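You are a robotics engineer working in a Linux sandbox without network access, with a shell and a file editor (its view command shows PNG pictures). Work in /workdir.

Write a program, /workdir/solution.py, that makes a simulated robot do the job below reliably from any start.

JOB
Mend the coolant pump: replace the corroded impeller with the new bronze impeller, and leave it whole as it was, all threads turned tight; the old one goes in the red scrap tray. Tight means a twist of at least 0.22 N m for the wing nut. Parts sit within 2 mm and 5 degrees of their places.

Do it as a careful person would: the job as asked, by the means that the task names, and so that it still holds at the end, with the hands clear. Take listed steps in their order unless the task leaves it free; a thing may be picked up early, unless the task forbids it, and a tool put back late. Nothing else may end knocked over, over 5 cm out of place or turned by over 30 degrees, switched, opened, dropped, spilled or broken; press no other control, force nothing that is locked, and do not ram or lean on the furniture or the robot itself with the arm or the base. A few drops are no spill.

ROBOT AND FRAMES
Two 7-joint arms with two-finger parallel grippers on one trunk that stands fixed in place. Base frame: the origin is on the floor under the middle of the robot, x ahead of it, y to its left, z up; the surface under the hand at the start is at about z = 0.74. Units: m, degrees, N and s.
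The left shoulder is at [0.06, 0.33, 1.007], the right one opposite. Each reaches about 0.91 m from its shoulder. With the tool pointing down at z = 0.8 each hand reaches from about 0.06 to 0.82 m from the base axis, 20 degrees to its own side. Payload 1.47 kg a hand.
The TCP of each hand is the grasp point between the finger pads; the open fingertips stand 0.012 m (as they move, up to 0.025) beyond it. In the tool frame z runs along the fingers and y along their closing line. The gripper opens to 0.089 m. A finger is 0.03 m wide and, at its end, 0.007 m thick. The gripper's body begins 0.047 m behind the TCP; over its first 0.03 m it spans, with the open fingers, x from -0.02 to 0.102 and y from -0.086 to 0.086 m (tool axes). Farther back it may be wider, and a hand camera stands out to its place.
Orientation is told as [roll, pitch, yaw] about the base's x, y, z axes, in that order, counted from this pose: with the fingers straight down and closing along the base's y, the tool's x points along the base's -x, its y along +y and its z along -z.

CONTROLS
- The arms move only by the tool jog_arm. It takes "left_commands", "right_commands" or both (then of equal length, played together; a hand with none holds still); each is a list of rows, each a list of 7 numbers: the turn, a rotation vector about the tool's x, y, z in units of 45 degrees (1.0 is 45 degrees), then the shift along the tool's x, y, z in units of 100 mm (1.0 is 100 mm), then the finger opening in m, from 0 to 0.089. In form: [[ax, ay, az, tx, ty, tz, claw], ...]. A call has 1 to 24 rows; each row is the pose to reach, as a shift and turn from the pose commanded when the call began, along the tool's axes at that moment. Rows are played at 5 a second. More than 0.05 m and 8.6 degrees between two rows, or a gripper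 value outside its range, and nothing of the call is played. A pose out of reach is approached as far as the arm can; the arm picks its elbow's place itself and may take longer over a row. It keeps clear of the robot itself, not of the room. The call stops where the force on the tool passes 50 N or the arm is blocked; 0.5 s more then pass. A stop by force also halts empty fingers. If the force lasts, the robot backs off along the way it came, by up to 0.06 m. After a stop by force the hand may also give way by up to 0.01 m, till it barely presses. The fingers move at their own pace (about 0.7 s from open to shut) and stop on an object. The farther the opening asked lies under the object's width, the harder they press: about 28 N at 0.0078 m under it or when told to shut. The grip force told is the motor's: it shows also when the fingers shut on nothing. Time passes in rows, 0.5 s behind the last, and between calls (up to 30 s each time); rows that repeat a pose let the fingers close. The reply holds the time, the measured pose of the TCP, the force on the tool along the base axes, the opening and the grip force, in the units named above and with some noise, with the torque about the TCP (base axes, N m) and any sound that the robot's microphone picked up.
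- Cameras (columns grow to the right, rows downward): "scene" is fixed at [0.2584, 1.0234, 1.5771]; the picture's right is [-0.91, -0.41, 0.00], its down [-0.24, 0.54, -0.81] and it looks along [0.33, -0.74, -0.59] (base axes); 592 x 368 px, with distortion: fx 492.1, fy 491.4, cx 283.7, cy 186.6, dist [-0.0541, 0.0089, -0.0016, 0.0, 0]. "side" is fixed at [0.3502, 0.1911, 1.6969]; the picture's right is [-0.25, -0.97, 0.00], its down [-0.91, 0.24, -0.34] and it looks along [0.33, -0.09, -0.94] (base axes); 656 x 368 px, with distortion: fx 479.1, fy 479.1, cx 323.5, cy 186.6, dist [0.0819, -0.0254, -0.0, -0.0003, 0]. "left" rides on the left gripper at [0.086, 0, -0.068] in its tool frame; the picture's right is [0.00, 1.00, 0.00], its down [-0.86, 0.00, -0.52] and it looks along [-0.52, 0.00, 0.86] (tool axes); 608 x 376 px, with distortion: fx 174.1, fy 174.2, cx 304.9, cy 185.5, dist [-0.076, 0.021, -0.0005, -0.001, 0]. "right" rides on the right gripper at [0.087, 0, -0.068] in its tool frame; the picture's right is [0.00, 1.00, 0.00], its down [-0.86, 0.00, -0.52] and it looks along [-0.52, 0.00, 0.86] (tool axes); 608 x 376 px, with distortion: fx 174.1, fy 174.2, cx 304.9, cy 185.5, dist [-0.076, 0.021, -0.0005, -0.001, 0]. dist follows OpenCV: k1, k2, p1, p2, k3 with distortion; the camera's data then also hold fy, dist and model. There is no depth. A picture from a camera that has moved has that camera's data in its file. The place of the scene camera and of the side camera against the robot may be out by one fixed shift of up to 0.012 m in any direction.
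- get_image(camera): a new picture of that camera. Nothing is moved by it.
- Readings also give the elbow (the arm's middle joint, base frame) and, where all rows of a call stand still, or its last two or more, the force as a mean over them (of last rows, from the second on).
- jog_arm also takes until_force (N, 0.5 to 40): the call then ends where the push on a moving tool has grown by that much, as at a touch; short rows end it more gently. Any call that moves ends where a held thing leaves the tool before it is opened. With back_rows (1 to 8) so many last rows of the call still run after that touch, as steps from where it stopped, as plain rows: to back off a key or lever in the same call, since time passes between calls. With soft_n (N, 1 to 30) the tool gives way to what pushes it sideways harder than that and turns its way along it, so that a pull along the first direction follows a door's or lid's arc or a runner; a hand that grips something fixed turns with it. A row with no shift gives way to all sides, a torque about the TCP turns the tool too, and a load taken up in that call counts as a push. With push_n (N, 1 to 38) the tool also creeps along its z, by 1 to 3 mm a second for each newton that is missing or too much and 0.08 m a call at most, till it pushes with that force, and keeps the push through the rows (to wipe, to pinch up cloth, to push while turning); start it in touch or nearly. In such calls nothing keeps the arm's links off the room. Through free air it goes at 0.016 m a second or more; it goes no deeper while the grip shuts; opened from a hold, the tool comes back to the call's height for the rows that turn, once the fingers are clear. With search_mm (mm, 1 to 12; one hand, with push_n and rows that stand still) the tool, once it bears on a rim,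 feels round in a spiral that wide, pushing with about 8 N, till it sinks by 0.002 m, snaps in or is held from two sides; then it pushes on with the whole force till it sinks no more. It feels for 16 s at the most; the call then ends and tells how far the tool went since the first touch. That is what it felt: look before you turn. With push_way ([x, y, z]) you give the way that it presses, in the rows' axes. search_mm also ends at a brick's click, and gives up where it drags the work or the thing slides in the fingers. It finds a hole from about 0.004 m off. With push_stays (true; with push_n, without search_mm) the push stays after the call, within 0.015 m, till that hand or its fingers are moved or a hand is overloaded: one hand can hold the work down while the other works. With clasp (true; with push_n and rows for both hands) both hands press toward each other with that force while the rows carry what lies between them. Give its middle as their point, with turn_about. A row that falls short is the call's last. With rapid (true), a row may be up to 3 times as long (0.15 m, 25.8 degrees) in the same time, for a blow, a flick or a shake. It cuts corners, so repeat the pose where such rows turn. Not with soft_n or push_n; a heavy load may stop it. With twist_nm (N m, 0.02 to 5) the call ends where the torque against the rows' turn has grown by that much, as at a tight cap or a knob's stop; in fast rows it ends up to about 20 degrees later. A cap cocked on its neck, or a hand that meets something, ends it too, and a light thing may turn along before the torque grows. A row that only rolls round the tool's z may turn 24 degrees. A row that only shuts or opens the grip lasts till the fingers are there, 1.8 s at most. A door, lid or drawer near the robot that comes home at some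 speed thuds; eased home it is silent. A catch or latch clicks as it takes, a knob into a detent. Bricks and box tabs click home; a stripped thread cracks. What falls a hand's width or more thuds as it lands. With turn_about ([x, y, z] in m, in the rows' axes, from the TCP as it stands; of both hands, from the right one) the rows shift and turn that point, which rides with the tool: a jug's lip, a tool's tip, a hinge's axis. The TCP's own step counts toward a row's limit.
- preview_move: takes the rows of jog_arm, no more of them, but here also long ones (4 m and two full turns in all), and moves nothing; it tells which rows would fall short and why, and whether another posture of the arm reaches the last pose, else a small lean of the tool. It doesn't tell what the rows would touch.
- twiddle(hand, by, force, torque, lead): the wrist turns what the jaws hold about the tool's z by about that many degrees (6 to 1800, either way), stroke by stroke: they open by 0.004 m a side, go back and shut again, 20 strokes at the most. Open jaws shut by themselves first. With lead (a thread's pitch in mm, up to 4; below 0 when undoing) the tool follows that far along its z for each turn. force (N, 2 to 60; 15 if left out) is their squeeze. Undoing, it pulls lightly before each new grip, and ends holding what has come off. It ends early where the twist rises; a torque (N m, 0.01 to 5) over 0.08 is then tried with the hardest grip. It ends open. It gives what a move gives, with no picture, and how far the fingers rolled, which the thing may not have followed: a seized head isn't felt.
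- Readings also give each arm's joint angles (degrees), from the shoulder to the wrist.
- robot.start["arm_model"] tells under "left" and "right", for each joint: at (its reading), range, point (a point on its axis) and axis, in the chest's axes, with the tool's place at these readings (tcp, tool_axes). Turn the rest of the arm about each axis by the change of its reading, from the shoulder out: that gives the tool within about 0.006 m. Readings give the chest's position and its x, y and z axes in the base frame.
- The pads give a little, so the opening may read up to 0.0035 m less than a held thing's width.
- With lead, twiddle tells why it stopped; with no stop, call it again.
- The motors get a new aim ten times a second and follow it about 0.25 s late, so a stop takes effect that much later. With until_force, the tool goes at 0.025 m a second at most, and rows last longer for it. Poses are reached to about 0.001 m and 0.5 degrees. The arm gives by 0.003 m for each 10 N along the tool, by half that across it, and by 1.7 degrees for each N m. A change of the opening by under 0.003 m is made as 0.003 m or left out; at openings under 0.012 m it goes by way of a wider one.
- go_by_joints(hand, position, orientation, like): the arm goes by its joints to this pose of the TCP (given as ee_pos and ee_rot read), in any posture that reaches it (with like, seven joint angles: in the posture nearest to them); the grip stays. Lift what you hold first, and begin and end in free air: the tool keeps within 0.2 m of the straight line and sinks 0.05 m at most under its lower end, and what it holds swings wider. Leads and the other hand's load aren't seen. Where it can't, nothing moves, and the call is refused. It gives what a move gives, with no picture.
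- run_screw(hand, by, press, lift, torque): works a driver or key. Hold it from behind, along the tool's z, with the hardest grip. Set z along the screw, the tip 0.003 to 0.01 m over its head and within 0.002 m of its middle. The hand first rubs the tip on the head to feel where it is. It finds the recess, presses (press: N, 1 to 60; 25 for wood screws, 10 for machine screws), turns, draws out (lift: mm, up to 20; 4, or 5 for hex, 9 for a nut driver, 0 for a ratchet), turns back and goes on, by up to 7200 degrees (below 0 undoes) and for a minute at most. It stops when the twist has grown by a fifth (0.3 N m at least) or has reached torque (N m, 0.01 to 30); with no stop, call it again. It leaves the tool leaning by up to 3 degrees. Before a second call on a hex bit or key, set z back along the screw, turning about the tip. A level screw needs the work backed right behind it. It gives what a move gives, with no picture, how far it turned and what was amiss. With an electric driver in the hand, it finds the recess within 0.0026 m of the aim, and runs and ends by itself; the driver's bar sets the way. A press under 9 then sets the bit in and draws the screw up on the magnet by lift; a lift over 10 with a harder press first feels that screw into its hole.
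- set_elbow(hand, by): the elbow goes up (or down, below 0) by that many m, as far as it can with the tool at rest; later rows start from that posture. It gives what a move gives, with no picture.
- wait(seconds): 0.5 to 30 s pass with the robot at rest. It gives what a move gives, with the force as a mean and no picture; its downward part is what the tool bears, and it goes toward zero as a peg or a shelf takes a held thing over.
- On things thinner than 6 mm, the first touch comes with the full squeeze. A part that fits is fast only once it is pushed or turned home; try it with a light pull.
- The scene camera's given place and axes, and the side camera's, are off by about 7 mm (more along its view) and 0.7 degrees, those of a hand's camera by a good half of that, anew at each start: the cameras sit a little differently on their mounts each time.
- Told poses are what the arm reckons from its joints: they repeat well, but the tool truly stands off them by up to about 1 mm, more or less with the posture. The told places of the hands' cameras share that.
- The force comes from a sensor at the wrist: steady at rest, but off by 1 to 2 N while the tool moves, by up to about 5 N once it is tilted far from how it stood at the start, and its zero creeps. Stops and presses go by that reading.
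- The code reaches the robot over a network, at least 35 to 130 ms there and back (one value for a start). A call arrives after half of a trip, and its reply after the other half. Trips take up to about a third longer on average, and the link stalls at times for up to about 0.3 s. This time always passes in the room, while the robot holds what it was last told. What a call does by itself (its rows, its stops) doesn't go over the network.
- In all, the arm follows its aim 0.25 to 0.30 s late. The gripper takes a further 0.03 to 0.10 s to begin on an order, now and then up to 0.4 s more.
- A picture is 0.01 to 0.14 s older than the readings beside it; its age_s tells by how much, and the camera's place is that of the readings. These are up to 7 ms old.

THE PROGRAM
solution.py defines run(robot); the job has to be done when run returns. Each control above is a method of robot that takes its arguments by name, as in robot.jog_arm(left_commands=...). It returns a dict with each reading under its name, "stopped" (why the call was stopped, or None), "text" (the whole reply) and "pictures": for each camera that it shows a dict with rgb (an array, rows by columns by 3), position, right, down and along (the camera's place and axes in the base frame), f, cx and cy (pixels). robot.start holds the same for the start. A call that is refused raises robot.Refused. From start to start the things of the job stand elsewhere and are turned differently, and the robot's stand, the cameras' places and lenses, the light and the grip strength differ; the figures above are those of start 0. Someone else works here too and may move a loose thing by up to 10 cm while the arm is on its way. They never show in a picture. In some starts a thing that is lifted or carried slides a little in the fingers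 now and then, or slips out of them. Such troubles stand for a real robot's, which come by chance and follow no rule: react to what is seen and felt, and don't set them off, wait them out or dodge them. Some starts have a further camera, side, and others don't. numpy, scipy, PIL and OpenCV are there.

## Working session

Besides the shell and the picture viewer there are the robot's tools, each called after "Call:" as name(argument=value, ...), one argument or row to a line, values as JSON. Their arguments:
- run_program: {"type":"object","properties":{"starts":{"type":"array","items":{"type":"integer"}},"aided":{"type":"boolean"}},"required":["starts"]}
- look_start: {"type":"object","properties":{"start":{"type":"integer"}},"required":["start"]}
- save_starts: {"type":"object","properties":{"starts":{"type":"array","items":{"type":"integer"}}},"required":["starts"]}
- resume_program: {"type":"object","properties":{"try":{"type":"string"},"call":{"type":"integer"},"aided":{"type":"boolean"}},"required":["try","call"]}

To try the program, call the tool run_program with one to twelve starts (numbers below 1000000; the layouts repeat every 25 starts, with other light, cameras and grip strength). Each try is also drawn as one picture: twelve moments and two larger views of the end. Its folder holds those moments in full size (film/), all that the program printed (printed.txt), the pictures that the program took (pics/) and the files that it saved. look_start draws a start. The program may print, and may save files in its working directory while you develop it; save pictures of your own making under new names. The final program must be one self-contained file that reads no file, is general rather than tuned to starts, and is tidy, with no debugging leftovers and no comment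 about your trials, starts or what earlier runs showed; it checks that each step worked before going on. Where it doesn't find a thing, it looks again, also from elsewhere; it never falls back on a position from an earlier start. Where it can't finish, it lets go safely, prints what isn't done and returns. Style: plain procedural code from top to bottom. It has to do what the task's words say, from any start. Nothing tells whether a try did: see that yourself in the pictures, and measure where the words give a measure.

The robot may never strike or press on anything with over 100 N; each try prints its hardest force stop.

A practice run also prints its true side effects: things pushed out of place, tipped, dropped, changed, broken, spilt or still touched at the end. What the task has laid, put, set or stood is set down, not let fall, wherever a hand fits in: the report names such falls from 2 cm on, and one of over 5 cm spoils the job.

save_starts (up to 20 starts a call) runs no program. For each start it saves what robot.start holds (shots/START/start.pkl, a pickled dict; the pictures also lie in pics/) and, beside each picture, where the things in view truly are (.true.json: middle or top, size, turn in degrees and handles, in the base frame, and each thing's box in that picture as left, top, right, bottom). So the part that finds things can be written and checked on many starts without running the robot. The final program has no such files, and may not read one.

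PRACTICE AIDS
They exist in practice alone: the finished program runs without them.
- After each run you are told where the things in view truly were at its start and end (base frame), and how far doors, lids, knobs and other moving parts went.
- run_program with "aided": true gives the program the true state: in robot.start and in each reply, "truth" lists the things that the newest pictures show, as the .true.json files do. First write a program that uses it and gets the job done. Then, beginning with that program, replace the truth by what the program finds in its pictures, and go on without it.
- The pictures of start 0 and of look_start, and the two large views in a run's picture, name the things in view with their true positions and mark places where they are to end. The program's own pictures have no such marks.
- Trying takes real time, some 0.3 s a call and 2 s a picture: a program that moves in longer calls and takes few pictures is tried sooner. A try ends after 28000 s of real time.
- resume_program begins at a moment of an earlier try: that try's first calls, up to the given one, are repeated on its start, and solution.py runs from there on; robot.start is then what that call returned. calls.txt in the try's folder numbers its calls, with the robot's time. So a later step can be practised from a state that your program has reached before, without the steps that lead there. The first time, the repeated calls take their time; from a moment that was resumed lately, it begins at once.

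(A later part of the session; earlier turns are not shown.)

```bash
cd /workdir/dev && ls && cat p1_head.py p2_shapes.py
```

```text
base.py
cal.py
dbg.py
e1.py
e10.py
e11.py
e12.py
e13.py
e2.py
e3.py
e4.py
e5.py
e6.py
e7.py
e8.py
e9.py
m1.py
m1b.py
m2.py
mk.sh
mounts.pkl
off.py
p1_head.py
p2_shapes.py
p3_vision.py
p4_handling.py
p5_job.py
t.py
tplan.py
v0.py
v1.py
vw.py
"""Replace the impeller of the coolant pump.

A pose is [x, y, z, yaw, lean about x, lean about y] in the base frame (m, degrees). For a part it tells
the middle of its foot, for a hand the point between its closed fingertips.
"""
import cv2
import numpy as np
from scipy.spatial.transform import Rotation

# ------------------------------------------------------------------------------------------------ robot

SIDE = {"left": 1, "right": -1}
DOWN = np.diag([-1.0, 1.0, -1.0])
TIP = 0.025                     # closed fingertips beyond the TCP
ROLL_RANGE = (30.0, 320.0)      # usable turn of the wrist, counted from "camera toward the shoulder"
LONGEST_STRETCH = 0.638         # shoulder to wrist, a little short of the straight arm

state = {}
aim = {}
grip = {}
mount = {}


class Mishap(Exception):
    """One attempt at a step went wrong; it can be tried again."""


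class Trouble(Exception):
    """A step of the job cannot be done."""


def pose_of(x, y, z, yaw=0.0, lean=(0.0, 0.0)):
    return np.array([x, y, z, yaw, *lean], float)


def raised(pose, by):
    return pose + [0, 0, by, 0, 0, 0]


def at_height(pose, z):
    return raised(pose, z - pose[2])


def rotation(pose):
    lean = Rotation.from_rotvec([pose[4], pose[5], 0], degrees=True)
    return (lean * Rotation.from_euler("z", pose[3], degrees=True)).as_matrix()


def nearest_angle(angle, near, period=360.0):
    return angle + period * np.round((near - angle) / period)


def pose_from(position, axes, near_yaw):
    hinge = np.cross([0, 0, 1], axes[:, 2])
    sine = max(np.linalg.norm(hinge), 1e-12)
    lean = hinge / sine * np.degrees(np.arctan2(sine, axes[2, 2]))
    flat = Rotation.from_rotvec(-lean, degrees=True).as_matrix() @ axes
    return pose_of(*position, nearest_angle(np.degrees(np.arctan2(flat[1, 0], flat[0, 0])), near_yaw), lean[:2])


def carried(pose, start, end):
    """Where pose goes when the frame that it is fixed to goes from start to end."""
    turn = rotation(end) @ rotation(start).T
    return pose_from(end[:3] + turn @ (pose[:3] - start[:3]), turn @ rotation(pose), pose[3] + end[3] - start[3])


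def mounted(local, pose):
    return carried(local, np.zeros(6), pose)


def placed(points, pose):
    return points @ rotation(pose).T + pose[:3]


def apart(a, b):
    return float(np.hypot(a[0] - b[0], a[1] - b[1]))


def tilt(pose):
    return float(np.hypot(pose[4], pose[5]))


def shoulder(hand):
    return np.array([0.06, 0.33 * SIDE[hand], 1.007])


def bearing(hand, place):
    return np.degrees(np.arctan2(place[1] - shoulder(hand)[1], place[0] - shoulder(hand)[0]))


def tool_frame(pose):
    axes = rotation(pose) @ DOWN
    return pose[:3] - TIP * axes[:, 2], axes


def stretch(hand, pose):
    tcp, axes = tool_frame(pose)
    arm = tcp - 0.247 * axes[:, 2] - shoulder(hand)
    along = arm @ axes[:, 2]
    return np.hypot(along, np.sqrt(arm @ arm - along ** 2) - 0.076)


def within_reach(hand, pose):
    """The pose with its fingers leant away from the shoulder as far as the arm needs to get there."""
    angle = np.radians(bearing(hand, pose))
    for lean in np.arange(0, 30, 0.5):
        leant = pose + [0, 0, 0, 0, lean * np.sin(angle), -lean * np.cos(angle)]
        if stretch(hand, leant) <= LONGEST_STRETCH:
            break
    return leant


def stance(hand, place, height, roll):
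    return within_reach(hand, pose_of(*place[:2], height, bearing(hand, place) + SIDE[hand] * roll))


def roll_of(hand, pose):
    return SIDE[hand] * (pose[3] - bearing(hand, pose))


def reading(hand, name):
    return state["reply"][f"{hand}_{name}"]


def measured(hand):
    axes = Rotation.from_euler("xyz", reading(hand, "ee_rot"), degrees=True).as_matrix()
    tip = np.array(reading(hand, "ee_pos")) - TIP * axes[:, 2]
    return pose_from(tip, axes, bearing(hand, tip) + SIDE[hand] * (reading(hand, "joint angles")[6] + 180))


def follow(hand, way, **options):
    """Play (pose, opening) steps. Tells whether the hand went all the way."""
    for first in range(0, len(way), 24):
        steps = way[first:first + 24]
        origin, axes = tool_frame(aim[hand])
        rows = []
        for pose, opening in steps:
            tcp, to_axes = tool_frame(pose)
            turn = Rotation.from_matrix(axes.T @ to_axes).as_rotvec(degrees=True) / 45
            rows.append([float(v) for v in (*turn, *(axes.T @ (tcp - origin) * 10), opening)])
        reply = state["reply"] = state["robot"].jog_arm(**{hand + "_commands": rows}, **options)
        aim[hand], grip[hand] = steps[-1][0].copy(), steps[-1][1]
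        if reply["stopped"] or "out of reach" in reply["text"]:
            aim[hand] = measured(hand)
            state["stopped"].add(hand)
            return False
    return True


def line(start, end, opening, step, turn):
    count = int(max(1, np.ceil(np.linalg.norm(end[:3] - start[:3]) / step - 1e-6),
                    np.ceil(np.linalg.norm(end[3:] - start[3:]) / turn - 1e-6)))
    return [(start + (end - start) * k / count, opening) for k in range(1, count + 1)]


def move(hand, pose, opening=None, step=0.04, turn=8.0, hold=0, **options):
    way = line(aim[hand], pose, grip[hand] if opening is None else opening, step, turn)
    if turn > 8:
        options["rapid"] = True
    return follow(hand, way + way[-1:] * hold, **options)


def set_fingers(hand, opening):
    follow(hand, [(aim[hand], opening)])
    return reading(hand, "opening")


def lower(hand, by, force=3.0, step=0.001):
    """Go straight down. Tells whether something was touched on the way."""
    return not move(hand, raised(aim[hand], -by), step=step, until_force=force)


def settle(hand):
    """In free air: give the arm its aim afresh, as a stop leaves the commanded pose slightly off, and let it rest."""
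    tcp, axes = tool_frame(aim[hand])
    angles = Rotation.from_matrix(axes @ DOWN).as_euler("xyz", degrees=True)
    if hand in state["stopped"]:
        try:
            state["reply"] = state["robot"].go_by_joints(hand=hand, position=tcp.tolist(), orientation=angles.tolist(),
                                                         like=list(reading(hand, "joint angles")))
            state["stopped"].remove(hand)
        except state["robot"].Refused:
            aim[hand] = measured(hand)
    move(hand, aim[hand])


# ----------------------------------------------------------------------------------------------- shapes
# An edge point is [x, y, z, outward normal (3), colour weights (3), wall]. The weighted colour is higher
# on the inner side. With a wall below it (wall > 0) an edge only counts where that wall faces away from
# the camera, at the foot of a wall (wall < 0) only where it faces the camera.
# A solid is an upright cylinder (x, y, radius, bottom, top).

LIGHT, GREEN, RED, TEAL, WARM = (1 / 3, 1 / 3, 1 / 3), (0, 1, 0), (1, -1, 0), (-1, 1, 0), (1, 0, -1)
STUDS = [(0.066 * np.cos(a), 0.066 * np.sin(a)) for a in np.radians([0, 120, 240])]
IMPELLER_SEAT, SHAFT_TOP, COVER_SEAT, NUT_SEAT, STUD_TOP, TUBE_TOP = 0.043, 0.071, 0.064, 0.072, 0.085, 0.104
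TRAY_FLOOR, TRAY_RIM = 0.004, 0.030


def edge_points(points, z, normals, colour, wall):
    return np.array([[*p, z, *n, 0, *colour, wall] for p, n in zip(points, normals)])


def ring(x, y, z, radius, colour, count, hole=False, wall=0.0):
    angle = np.linspace(0, 2 * np.pi, count, endpoint=False)
    normals = np.stack([np.cos(angle), np.sin(angle)], 1)
    return edge_points([x, y] + radius * normals, z, -normals if hole else normals, colour, wall)


def polygon(corners, z, colour, count, margin, hole=False, wall=0.0):
    points, normals = [], []
    for a, b in zip(np.array(corners), np.roll(corners, -1, 0)):
        points += [a + (b - a) * t for t in np.linspace(margin, 1 - margin, count)]
        normals += [np.array([b[1] - a[1], a[0] - b[0]]) / np.linalg.norm(b - a) * (-1 if hole else 1)] * count
    return edge_points(points, z, normals, colour, wall)


def box(x0, x1, y0, y1):
    return [(x0, y0), (x1, y0), (x1, y1), (x0, y1)]


def vane(turn):
    u = np.linspace(-0.85, 0.8, 10) + np.array([[0], [1e-3]])
    angle = np.radians(turn - 3.88 + 27.44 * u - 0.71 * u * u)
    middle, ahead = (0.027 + 0.012 * u)[..., None] * np.stack([np.cos(angle), np.sin(angle)], -1)
    normals = (ahead - middle)[:, ::-1] * [1, -1] / np.linalg.norm(ahead - middle, axis=1)[:, None]
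    return np.vstack([edge_points(middle + s * 0.00117 * normals, 0.0145, s * normals, GREEN, 0) for s in (1, -1)])


def cover_edges(z):
    return [ring(0, 0, z + 0.008, 0.0551, LIGHT, 90, wall=0.008), ring(0, 0, z + 0.04, 0.0161, LIGHT, 36, hole=True),
            *[ring(x, y, z + 0.008, 0.0122, LIGHT, 24, wall=0.008) for x, y in STUDS]]


def cover_solids(z):
    return [(0, 0, 0.023, z + 0.008, z + 0.04), (0, 0, 0.056, z, z + 0.0075),
            *[(x, y, 0.013, z, z + 0.0075) for x, y in STUDS]]


HEXAGON = [(np.cos(a), np.sin(a)) for a in np.radians(np.arange(0, 360, 60))]
PLATE = [polygon(box(-0.075, 0.0747, -0.0848, 0.0848), 0.0075, TEAL, 14, 0.05, wall=0.008),
         polygon(box(-0.0725, -0.0596, -0.05, 0.05), 0.009, LIGHT, 12, 0.2)]
HOUSING = [(0, 0, 0.056, 0.03, 0.063), *[(x, y, 0.014, 0.04, 0.063) for x, y in STUDS]]
CLOSED_PUMP = dict(
    edges=np.vstack(PLATE + cover_edges(COVER_SEAT)), period=360, radius=0.11, paint="teal", level=0.01,
    solids=HOUSING + cover_solids(COVER_SEAT) + [(x, y, 0.009, NUT_SEAT, STUD_TOP) for x, y in STUDS])
OPEN_PUMP = dict(
    edges=np.vstack(PLATE + [ring(0, 0, COVER_SEAT, 0.0546, RED, 80), ring(0, 0, COVER_SEAT, 0.0458, RED, 70, hole=True),
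                             *[ring(x, y, 0.084, 0.0034, LIGHT, 14, wall=0.02) for x, y in STUDS]]),
    solids=HOUSING, period=360, radius=0.11)
TRAY = dict(
    edges=np.vstack([polygon(box(-0.07, 0.07, -0.07, 0.07), TRAY_RIM, RED, 14, 0.12, wall=0.03),
                     polygon(box(-0.07, 0.07, -0.07, 0.07), 0, RED, 14, 0.12, wall=-0.03)]),
    name="scrap tray", solids=[], period=90, radius=0.1, paint="red", level=0.015, rise=0.002)
NEW_IMPELLER = dict(
    name="bronze impeller",
    edges=np.vstack([ring(0, 0, 0.0026, 0.0397, WARM, 70), *[vane(turn) for turn in range(0, 360, 60)],
                     ring(0, 0, 0.029, 0.0119, GREEN, 24),
                     polygon(0.0058 * np.array(HEXAGON), 0.029, LIGHT, 4, 0.25, hole=True)]),
    solids=[(0, 0, 0.013, 0.004, 0.028), (0, 0, 0.04, 0, 0.0026)], period=60, radius=0.04, height=0.029,
    paint="bronze", level=0.01, width=0.024, opening=0.045, grip_height=0.016,
    rise=0.001, draw=0.03, doubt=0.0003, reaches=(6, 4, 3, 2, 2, 1.5), other_hand=3)
OLD_IMPELLER = dict(NEW_IMPELLER, name="corroded impeller", paint="brown", rise=0.004)
COVER = dict(
    name="cover",
    edges=np.vstack(cover_edges(0) + [ring(x, y, 0.008, 0.005, LIGHT, 16, hole=True, wall=0.008) for x, y in STUDS]),
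    solids=cover_solids(0), period=120, radius=0.078, height=0.04,
    paint="light", level=0.008, width=0.044, opening=0.068, grip_height=0.016,
    rise=0.001, draw=0.024, doubt=0.0003, reaches=(8, 5, 3, 2, 2, 1.5), other_hand=10)
NUT = dict(
    name="wing nut",
    edges=np.vstack([ring(0, 0, 0.00985, 0.0076, LIGHT, 20), ring(0, 0, 0.00985, 0.0045, LIGHT, 14, hole=True),
                     polygon(box(0.0108, 0.0172, -0.0016, 0.0016), 0.0198, LIGHT, 3, 0.3),
                     polygon(box(-0.0172, -0.0108, -0.0016, 0.0016), 0.0198, LIGHT, 3, 0.3)]),
    solids=[], period=180, radius=0.02, height=0.02,
    paint="light", level=0.012, width=0.016, opening=0.046, grip_height=0.0035,
    rise=0.0005, draw=0.009, doubt=0.0017, reaches=(3, 2, 2, 1.5), other_hand=15)
```

```bash
cd /workdir/dev && cat p3_vision.py
```

```text
# ----------------------------------------------------------------------------------------------- vision


def view_from(camera, picture):
    view = dict(picture, camera=camera, image=picture["rgb"].astype(np.float32), position=np.array(picture["position"]),
                axes=Rotation.from_matrix(np.array([picture[k] for k in ("right", "down", "along")]).T).as_matrix())
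    if camera in SIDE:
        view.update(hand=measured(camera), opening=reading(camera, "opening"))
    return view


def look(camera):
    return view_from(camera, state["robot"].get_image(camera=camera)["pictures"][camera])


def camera_frame(view):
    offset = mount.get(view["camera"], np.zeros(6))
    return view["position"] + view["axes"] @ offset[:3], view["axes"] @ Rotation.from_rotvec(offset[3:]).as_matrix()


def project(view, points):
    position, axes = camera_frame(view)
    local = (points - position) @ axes
    depth = np.maximum(local[..., 2], 1e-3)
    x, y = local[..., 0] / depth, local[..., 1] / depth
    k1, k2, p1, p2, k3 = view.get("dist", np.zeros(5))
    r2 = x * x + y * y
    scale = 1 + r2 * (k1 + r2 * (k2 + r2 * k3))
    return np.stack([view["cx"] + view["f"] * (x * scale + 2 * p1 * x * y + p2 * (r2 + 2 * x * x)),
                     view["cy"] + view.get("fy", view["f"]) * (y * scale + p1 * (r2 + 2 * y * y) + 2 * p2 * x * y)], -1)


def sample(image, pixels, how=cv2.INTER_LINEAR):
    pixels = pixels.astype(np.float32)
    return cv2.remap(image, pixels[..., 0], pixels[..., 1], how, borderMode=cv2.BORDER_REPLICATE)


def in_sight(view, points, things=()):
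    """Which points lie in the picture and behind neither the gripper nor one of the (shape, pose) things."""
    eye = camera_frame(view)[0]
    pixels = project(view, points)
    seen = np.all((pixels > 6) & (pixels < np.array(view["image"].shape[1::-1]) - 7), -1)
    if "hand" in view:
        tcp, axes = tool_frame(view["hand"])
        source, target = (eye - tcp) @ axes, (points - tcp) @ axes
        for x in (0.018, 0, -0.018):
            t = (x - source[0]) / np.minimum(target[..., 0] - source[0], -1e-6)
            y = np.abs(source[1] + t * (target[..., 1] - source[1])) - view["opening"] / 2
            z = source[2] + t * (target[..., 2] - source[2])
            seen &= ~((t < 1) & ((z < -0.04) | (z < 0.028) & (y > -0.002) & (y < 0.021 - 0.4 * z)))
    for shape, pose in things:
        axes = rotation(pose)
        source, target = (eye - pose[:3]) @ axes, (points - pose[:3]) @ axes
        for x, y, radius, bottom, top in shape["solids"]:
            for z in np.linspace(bottom, top, 5):
                t = (z - target[..., 2]) / (source[2] - target[..., 2])
                cut = target[..., :2] + t[..., None] * (source[:2] - target[..., :2]) - [x, y]
                seen &= ~((z > target[..., 2] - 0.0005) & (top > target[..., 2] + 0.0005)
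                          & (np.linalg.norm(cut, axis=-1) < radius))
    return seen


def outline(view, shape, pose, others):
    """The visible edge points of a shape: their rows, places, pixels and outward directions in the picture."""
    edges, axes = shape["edges"], rotation(pose)
    points, normals = placed(edges[:, :3], pose), edges[:, 3:6] @ axes.T
    rays = camera_frame(view)[0] - points
    keep = edges[:, 9] * np.sum(normals * rays, 1) / np.abs(rays @ axes[:, 2]) < 0.0003
    keep &= in_sight(view, points, [(shape, pose), *others])
    points, normals = points[keep], normals[keep]
    pixels = project(view, points)
    along = project(view, points + 1e-4 * np.cross(axes[:, 2], normals)) - pixels
    across = along[:, ::-1] * [1, -1] / np.maximum(np.linalg.norm(along, axis=1), 1e-9)[:, None]
    across *= np.sign(np.sum(across * (project(view, points + 1e-4 * normals) - pixels), 1))[:, None]
    return edges[keep], points, pixels, across


def scan(views, shape, pose, span, yaws, others=()):
    """The pose on a grid round the given one at which the shape's edges show the most contrast."""
    steps = np.linspace(-span, span, 2 * int(np.ceil(span / min(0.003, shape["radius"] / 20))) + 1)
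    shifts = np.array([(x, y, 0) for x in steps for y in steps])
    images = [cv2.GaussianBlur(view["image"], (0, 0), 0.7) for view in views]
    best, best_score = pose, -np.inf
    for yaw in yaws:
        turned = pose + [0, 0, 0, yaw, 0, 0]
        total, count = np.zeros(len(shifts)), 10
        for view, image in zip(views, images):
            edges, points, _, across = outline(view, shape, turned, others)
            if len(edges):
                pixels = project(view, points + shifts[:, None])
                step = sample(image, pixels - 1.5 * across) - sample(image, pixels + 1.5 * across)
                total += np.tanh(np.einsum("snc,nc->sn", step, edges[:, 6:9]) / 20).sum(1)
                count += len(edges)
        if total.max() / count > best_score:
            best, best_score = turned + [*shifts[total.argmax()], 0, 0, 0], total.max() / count
    return best


def match_edges(view, shape, pose, others, reach):
    """For each visible edge point: its place on the shape, the nearest fitting edge, its normal and a weight."""
    edges, _, pixels, across = outline(view, shape, pose, others)
    if not len(edges):
        return edges[:, :3], pixels, across, np.zeros(0)
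    offsets = np.arange(-reach - 1, reach + 1.01, 0.25)
    lines = pixels[:, None] + offsets[:, None] * across[:, None]
    colours = np.mean([sample(view["image"], lines + side * across[:, None, ::-1] * [1, -1], cv2.INTER_CUBIC)
                       for side in (-0.7, 0, 0.7)], 0)
    profile = np.einsum("nsc,nc->ns", colours, edges[:, 6:9])
    slope, offsets = (profile[:, :-6] - profile[:, 6:]) / 1.5, offsets[4:-4]
    before, here, after = slope[:, :-2], slope[:, 1:-1], slope[:, 2:]
    peaks = (here >= before) & (here > after) & (here > 2.5)
    pick = np.arange(len(edges)), np.argmax(peaks * here * np.exp(-0.5 * (offsets / reach) ** 2), 1)
    bend = np.minimum(before[pick] - 2 * here[pick] + after[pick], -1e-6)
    offset = offsets[pick[1]] + 0.25 * np.clip(0.5 * (before[pick] - after[pick]) / bend, -1, 1) - 0.17
    return edges[:, :3], pixels + offset[:, None] * across, across, peaks[pick] * np.minimum(1, here[pick] / 12)


def fit(views, shape, pose, slack, others=(), reaches=(4, 3, 2, 2, 1.5), calibrate=None):
    """Pull a pose onto the edges in the views; slack tells how sure each of its six numbers is.

    With calibrate, the mount of that camera is adjusted too. Returns the pose and the share of edge points
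    that agree with it.
    """
    prior, sigma = np.array(pose, float), np.array(slack, float)
    if calibrate:
        prior, sigma = np.append(prior, np.zeros(6)), np.append(sigma, [0.004] * 3 + [0.008] * 3)
    values = np.append(pose, mount[calibrate]) if calibrate else prior.copy()

    def misses(trial):
        if calibrate:
            mount[calibrate] = trial[6:]
        return np.concatenate([np.sum((project(view, placed(points, trial[:6])) - found) * across, 1)
                               for view, (points, found, across, _) in zip(views, matches)])

    for reach in reaches:
        matches = [match_edges(view, shape, values[:6], others, reach) for view in views]
        strength = np.concatenate([match[3] for match in matches])
        miss = misses(values)
        slopes = np.stack([(misses(values + nudge * 1e-3) - miss) * 1e3 for nudge in np.diag(sigma)], 1)
        change = np.zeros(len(values))
        for _ in range(8):
            weight = 4 * strength / (1 + ((miss + slopes @ change) / (0.2 * reach)) ** 2)
            change = np.linalg.solve(slopes.T @ (slopes * weight[:, None]) + np.eye(len(values)),
                                     -slopes.T @ (weight * miss) - (values - prior) / sigma)
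        values = values + change * sigma
        miss = misses(values)
    return values[:6], np.sum((strength > 0) & (np.abs(miss) < 0.7)) / max(len(miss), 0.3 * len(shape["edges"]))


CELL = 0.004
GRID = np.stack(np.meshgrid(np.arange(0.28, 0.96, CELL), np.arange(-0.56, 0.56, CELL), indexing="ij"), -1)


def paint_map(view, level):
    """The bench from above, as the view shows it at a height over the top: a mask for each kind of paint."""
    points = np.dstack([GRID, np.full(GRID.shape[:2], state["table"] + level)])
    seen = in_sight(view, points)
    colours = sample(view["image"], project(view, points))
    if not seen.any():
        seen[0, 0] = True
    levels = colours[seen].sum(1)
    bench = np.median(colours[seen][levels <= np.percentile(levels, 60)], 0)
    red, green, blue = np.moveaxis(colours / np.maximum(bench, 1), -1, 0) + 0.02
    grey = (red + green + blue) / 3
    vivid = 1 - np.minimum(np.minimum(red, green), blue) / np.maximum(np.maximum(red, green), blue)
    masks = dict(teal=(green > 1.35 * red) & (green > blue),
                 red=(red > 1.9 * green) & (green < 1.3 * blue) & (red > 0.8),
                 bronze=(red > 1.15 * green) & (green > 1.35 * blue) & (red > 1.05),
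                 brown=(red > 1.1 * green) & (green > 1.07 * blue) & (red < 1.7),
                 light=(vivid < 0.18) & (grey > 1.45),
                 bench=(vivid < 0.15) & (grey > 0.65) & (grey < 1.3))
    return {name: mask & seen for name, mask in masks.items()} | {"seen": seen}


def share(mask, inner, outer):
    """For each cell, the share of the ring round it that the mask covers."""
    reach = int(outer / CELL)
    distance = CELL * np.hypot(*np.mgrid[-reach:reach + 1, -reach:reach + 1])
    kernel = ((distance >= inner) & (distance <= outer)).astype(np.float32)
    return cv2.filter2D(mask.astype(np.float32), -1, kernel / kernel.sum(), borderType=cv2.BORDER_CONSTANT)


def blobs(view, shape, allowed=True):
    """Places where the view shows a patch of the shape's paint and size, the likeliest first."""
    masks = paint_map(view, shape["level"])
    paint, radius = masks[shape["paint"]], shape["radius"]
    score = share(paint, 0, 0.85 * radius) - share(paint | masks["light"], 1.2 * radius, 1.2 * radius + 0.025)
    score = score * allowed
    places = []
    while len(places) < 4 and score.max() > 0.08:
        places.append(GRID[np.unravel_index(score.argmax(), score.shape)])
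        score[np.linalg.norm(GRID - places[-1], axis=-1) < 1.5 * radius] = 0
    return places
```

```bash
cd /workdir/dev && cat p4_handling.py
```

```text
# --------------------------------------------------------------------------------------------- handling
# A part is a dict with its shape, its last known pose and "loose" (False while the pump holds it in place).

parts = {}
pump = {}


def obstacles(without=None):
    """Upright cylinders (x, y, radius, top) for all that stands on the bench."""
    body = [(0, 0, 0.057, IMPELLER_SEAT), (0.025, -0.07, 0.025, 0.06), (0.025, -0.095, 0.025, 0.06),
            *[(x, y, 0.007, COVER_SEAT) for x, y in ring(0, 0, 0, 0.051, RED, 30)[:, :2]],
            *[(x, y, 0.014, COVER_SEAT) for x, y in STUDS], *[(x, y, 0.007, STUD_TOP) for x, y in STUDS],
            *[(x, y, 0.048, 0.014) for x, y in box(-0.04, 0.04, -0.05, 0.05)]]
    rim = polygon(box(-0.07, 0.07, -0.07, 0.07), 0, RED, 8, 0)
    things = [(body, pump[state["main"]]), ([(x, y, 0.01, TRAY_RIM) for x, y in rim[:, :2]], parts["tray"]["pose"])]
    for part in parts.values():
        if part is not without and "height" in part["shape"]:
            shape = part["shape"]
            things.append(([(0, 0, shape["radius"], 0.008), (0, 0, 0.022, shape["height"])] if shape is COVER
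                           else [(0, 0, shape["radius"], shape["height"])], part["pose"]))
    rows = [(np.array(solids), pose) for solids, pose in things]
    return np.vstack([np.column_stack([placed(solids[:, :3] * [1, 1, 0], pose)[:, :2], solids[:, 2], pose[2] + solids[:, 3]])
                      for solids, pose in rows])


def clearance(pose, opening, solids):
    """The least gap between the gripper at a pose and the cylinders."""
    fingers = [(x, side * (opening / 2 + out), z) for x in (-0.015, 0, 0.015) for side in (1, -1)
               for z, out in ((0, 0), (0, 0.008), (0.02, 0.012), (0.04, 0.024), (0.06, 0.034))]
    knuckles = [(x, y, 0.072) for x in (-0.025, 0, 0.025) for y in np.linspace(-0.086, 0.086, 11)]
    camera = [(x, y, 0.072) for x in np.linspace(-0.105, -0.04, 5) for y in np.linspace(-0.035, 0.035, 5)]
    points = placed(np.array(fingers + knuckles + camera), pose)[:, None]
    beside = np.linalg.norm(points[..., :2] - solids[:, :2], axis=-1) - solids[:, 2]
    return np.maximum(beside, points[..., 2] - solids[:, 3]).min()


def holds(hand, part):
    return grip[hand] == 0 and abs(reading(hand, "opening") - part["shape"]["width"]) < 0.0035


def travel(hand, pose, opening=None, part=None):
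    """Go up, across and down to a pose, over all that stands in between, with the part if one is held."""
    start, solids = aim[hand], obstacles(part)
    reach, hang = (part["shape"]["radius"], part["shape"]["grip_height"]) if part else (0.0, 0.0)
    path = np.linspace(start[:2], pose[:2], 40)[:, None]
    near = np.linalg.norm(path - solids[:, :2], axis=-1).min(0) - solids[:, 2] < max(reach, 0.055) + 0.015
    height = max(start[2], pose[2], state["table"] + 0.06, *(solids[near, 3] + hang + 0.015))
    legs = [(within_reach(hand, at_height(start, height)), None)] if height > start[2] + 0.002 else []
    legs += [(within_reach(hand, at_height(pose, height)), opening)]
    legs += [(pose, opening)] if height > pose[2] + 1e-4 else []
    for end, leg_opening in legs:
        arrived = move(hand, end, leg_opening, turn=14 if part else 22)
        if part and not holds(hand, part):
            raise Mishap(f"the {part['shape']['name']} slipped out of the fingers")
        if not arrived and state["reply"]["stopped"]:
            raise Mishap(f"the {hand} arm was stopped on its way")


def rest(hand):
    home = stance(hand, (0.3, 0.4 * SIDE[hand]), state["table"] + 0.26, 40)
    if apart(aim[hand], home) > 0.01:
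        height = max(aim[hand][2], state["table"] + 0.17)
        if height > aim[hand][2]:
            move(hand, within_reach(hand, at_height(aim[hand], height)))
        move(hand, home, turn=22)


def use(hand):
    rest("left" if hand == "right" else "right")
    return hand


def recognise(view, part, within, others=()):
    """The part's pose in a view, at most so far from where it was last seen, or None."""
    shape, last = part["shape"], part["pose"]
    allowed = np.linalg.norm(GRID - last[:2], axis=-1) < within
    rivals = [other["pose"] for other in parts.values() if other is not part and other["shape"]["edges"] is shape["edges"]]
    for rival in rivals:
        allowed &= np.linalg.norm(GRID - rival[:2], axis=-1) > shape["radius"]
    yaws = np.arange(-shape["period"] / 2, shape["period"] / 2, np.clip(0.25 / shape["radius"], 3, 10))
    for place in [last[:2], *blobs(view, shape, allowed)]:
        pose = scan([view], shape, pose_of(*place, state["table"], last[3]), max(0.016, 0.4 * shape["radius"]), yaws, others)
        pose, agreement = fit([view], shape, pose, [0.01, 0.01, shape["rise"], 5, 0.3, 0.3], others)
        if agreement > 0.55 and all(apart(pose, rival) > shape["radius"] for rival in rivals):
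            return pose
    return None


def locate(hand, part, others=()):
    """Find a loose part from where the hand is, else from places round about. Tells whether it had kept its place."""
    last, table = part["pose"], state["table"]
    inward = (pump[hand][:2] + [-0.15, 0] - last[:2]) / 3
    lookouts = [((0, 0), 0.14, 30), ((0, 0), 0.14, 150), ((0, 0), 0.14, 270), (inward, 0.22, 30), (2 * inward, 0.22, 180)]
    for lookout in [None, *lookouts]:
        if lookout:
            travel(hand, stance(hand, last[:2] + lookout[0], table + lookout[1], lookout[2]))
        settle(hand)
        pose = recognise(look(hand), part, 0.16 if not lookout or lookout[1] < 0.2 else 1.0, others)
        if pose is not None:
            part["pose"] = pose
            return not lookout and apart(pose, last) < 0.012 and abs(pose[3] - last[3]) < 8
    raise Trouble(f"the {part['shape']['name']} is nowhere to be seen")


def plan_grip(part, target, period):
    """The hand, and its poses at the part and at the target, that lean least and keep clear of all else.

    The part may arrive turned by any multiple of period. The hand only leans about its closing line, so the
    part stays upright in it.
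    """
    shape, pose, solids = part["shape"], part["pose"], obstacles(part)
    best, best_cost = None, 60.0

    def tool(part_pose, yaw, pitch):
        relative = np.radians(yaw - part_pose[3])
        lean = pitch * np.sin(relative), -pitch * np.cos(relative)
        height = shape["grip_height"] + 0.015 * abs(np.sin(np.radians(pitch)))
        return mounted(pose_of(0, 0, height, yaw - part_pose[3], lean), part_pose)

    def cost(hand, tool_pose, lift):
        roll = roll_of(hand, tool_pose)
        if not ROLL_RANGE[0] - 0.5 <= roll <= ROLL_RANGE[1] + 0.5 or stretch(hand, raised(tool_pose, lift)) > LONGEST_STRETCH:
            return np.inf
        gap = clearance(tool_pose, shape["opening"], solids)
        return 4000 * max(0, 0.006 - gap) + 300 * max(0, 0.015 - gap) + 0.01 * min(roll, 400 - roll)

    for pitch in sorted(np.arange(-20, 21, 2), key=abs):
        for hand in SIDE:
            base = abs(pitch) + (0 if hand == state["main"] else shape["other_hand"])
            if base >= best_cost:
                continue
            rolls = np.arange(ROLL_RANGE[0], ROLL_RANGE[1] + 1, 10)
            yaws = bearing(hand, pose) + SIDE[hand] * rolls
            for yaw in set(nearest_angle(pose[3], yaws, 180)) if shape is NUT else yaws:
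                start = tool(pose, yaw, pitch)
                start_cost = base + cost(hand, start, 0.005 if part["loose"] else shape["draw"])
                if start_cost >= best_cost:
                    continue
                for turn in set(nearest_angle(target[3] - pose[3], bearing(hand, target) + SIDE[hand] * rolls - yaw, period)):
                    end = tool(pose_of(*target[:3], pose[3] + turn, target[4:]), yaw + turn, pitch)
                    total = start_cost + cost(hand, end, shape["draw"] + 0.003)
                    if total < best_cost:
                        best, best_cost = (hand, start, end), total
    return best


def pick_up(part, target, period):
    """Grip a part and lift it clear. Returns the hand and the target, turned as the plan has it."""
    shape = part["shape"]
    for _ in range(6):
        plan = plan_grip(part, target, period)
        if not plan:
            raise Trouble(f"the {shape['name']} cannot be gripped where it lies")
        hand, start, end = plan
        planned = part["pose"]
        travel(use(hand), within_reach(hand, at_height(start, planned[2] + shape["height"] + 0.02)), shape["opening"])
        if not part["loose"]:
            settle(hand)
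            break
        if locate(hand, part):
            break
    else:
        raise Mishap(f"the {shape['name']} does not stay in one place")
    shift = part["pose"] - planned
    start = start + [*shift[:3], shift[3] if shape is NUT else 0, 0, 0]
    move(hand, within_reach(hand, at_height(start, part["pose"][2] + shape["height"] + 0.008)))
    if not move(hand, start, step=0.005, until_force=6) and aim[hand][2] > start[2] + 0.003:
        raise Mishap(f"the fingers met something beside the {shape['name']}")
    set_fingers(hand, 0.0)
    if not holds(hand, part):
        raise Mishap(f"the grip missed the {shape['name']}")
    part["in_hand"] = carried(part["pose"], measured(hand), np.zeros(6)) * [1, 0, 1, 1, 1, 1]
    state["held"] = hand, part
    if not part["loose"]:
        if not move(hand, raised(start, shape["draw"]), step=0.003, until_force=15) and holds(hand, part):
            raise Mishap(f"the {shape['name']} does not come off")
    part["loose"] = True
    move(hand, within_reach(hand, raised(start, 0.035)))
    if not holds(hand, part):
        raise Mishap(f"the {shape['name']} slipped out of the fingers")
    return hand, pose_of(*target[:3], nearest_angle(target[3], part["pose"][3] + end[3] - start[3], period), target[4:])


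def tool_for(part, target):
    """The pose of the hand that puts the held part at the target."""
    return carried(np.zeros(6), part["in_hand"], target)


def check_grip(hand, part):
    """Look how the held part lies in the fingers now. Returns the view."""
    shape = part["shape"]
    settle(hand)
    if not holds(hand, part):
        raise Mishap(f"the {shape['name']} slipped out of the fingers")
    view = look(hand)
    expected = mounted(part["in_hand"], view["hand"])
    pose, agreement = fit([view], shape, expected, [0.003, 0.003, 0.003, 4, 4, 4], reaches=shape["reaches"])
    slid = np.linalg.norm(pose[:3] - expected[:3]) > shape["doubt"] or np.linalg.norm(pose[4:] - expected[4:]) > 2500 * shape["doubt"]
    if slid and agreement > 0.45:
        part["in_hand"] = carried(pose, view["hand"], np.zeros(6))
    return view


def release(hand, part):
    """Open the fingers and draw them back. The part stays where the hand has it."""
    part["pose"] = mounted(part["in_hand"], measured(hand))
    set_fingers(hand, part["shape"]["opening"])
    state["held"] = None
    move(hand, within_reach(hand, at_height(aim[hand], part["pose"][2] + part["shape"]["height"] + 0.02)))


def set_down(hand, part, target):
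    """From close above, lower the held part until it bears on the level place at target, and let go."""
    move(hand, tool_for(part, raised(target, 0.01)), step=0.015)
    touched = lower(hand, 0.018)
    if not holds(hand, part):
        raise Mishap(f"the {part['shape']['name']} slipped out of the fingers")
    if not touched or mounted(part["in_hand"], measured(hand))[2] > target[2] + 0.006:
        raise Mishap(f"the {part['shape']['name']} found no level footing")
    release(hand, part)


def free_spot(part, hand):
    """A bare piece of bench near the pump where the hand can set the part down."""
    shape, centre = part["shape"], pump[hand]
    room = cv2.distanceTransform(np.pad(state["bare"], 1).astype(np.uint8), cv2.DIST_L2, 5)[1:-1, 1:-1] * CELL
    for x, y, radius, top in obstacles(part):
        tall = 0.03 if top > state["table"] + 0.05 else 0.0
        room = np.minimum(room, np.linalg.norm(GRID - [x, y], axis=-1) - radius - tall)
    lack = np.maximum(0, max(shape["radius"], 0.035) + 0.025 - room)
    span = np.linalg.norm(GRID - shoulder(hand)[:2], axis=-1)
    cost = 30 * lack + np.linalg.norm(GRID - centre[:2], axis=-1) + 2 * np.maximum(0, GRID[..., 0] - centre[0] + 0.1)
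    cost += 10 * (np.maximum(0, span - 0.64) + np.maximum(0, 0.36 - span))
    return pose_of(*GRID[np.unravel_index(cost.argmin(), cost.shape)], state["table"], part["pose"][3])


def recover():
    """After a mishap: set down what is still held, open the fingers and get them clear."""
    if state["held"]:
        hand, part = state["held"]
        move(hand, aim[hand])
        if holds(hand, part) and part["loose"]:
            spot = free_spot(part, hand)
            spot[3] = nearest_angle(spot[3], mounted(part["in_hand"], aim[hand])[3], 1)
            travel(hand, within_reach(hand, tool_for(part, raised(spot, 0.025))), part=part)
            lower(hand, 0.05, step=0.002)
            release(hand, part)
        elif part["loose"]:
            part["pose"] = pose_of(*aim[hand][:2], state["table"], part["pose"][3])
        state["held"] = None
    for hand in SIDE:
        if aim[hand][2] < state["table"] + 0.12:
            set_fingers(hand, min(0.089, max(reading(hand, "opening") + 0.012, 0.046)))
            move(hand, within_reach(hand, at_height(aim[hand], state["table"] + 0.13)), step=0.02)


def persist(step, *arguments):
    """Carry out a step, beginning it again after a mishap."""
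    for _ in range(6):
        try:
            return step(*arguments)
        except Mishap as mishap:
            print(f"{mishap}; trying again")
            recover()
    raise Trouble("too many attempts went wrong")


def push_home(hand, part, seat, entry):
    """Lower the held part over what it fits on, from entry above its seat, until it sits there."""
    for x, y in [(0, 0), (0, 0), (0.001, 0), (0, 0.001), (-0.001, 0), (0, -0.001)]:
        hover = raised(seat, entry + 0.005) + [x, y, 0, 0, 0, 0]
        if (x, y) == (0, 0):
            check_grip(hand, part)
        move(hand, tool_for(part, hover), step=0.01)
        lower(hand, entry + 0.009, force=6, step=0.0015)
        if not holds(hand, part):
            raise Mishap(f"the {part['shape']['name']} slipped out of the fingers")
        if mounted(part["in_hand"], measured(hand))[2] < seat[2] + 0.0035:
            return
        move(hand, at_height(aim[hand], tool_for(part, hover)[2]), step=0.005)
        settle(hand)
    raise Mishap(f"the {part['shape']['name']} does not go home")
```

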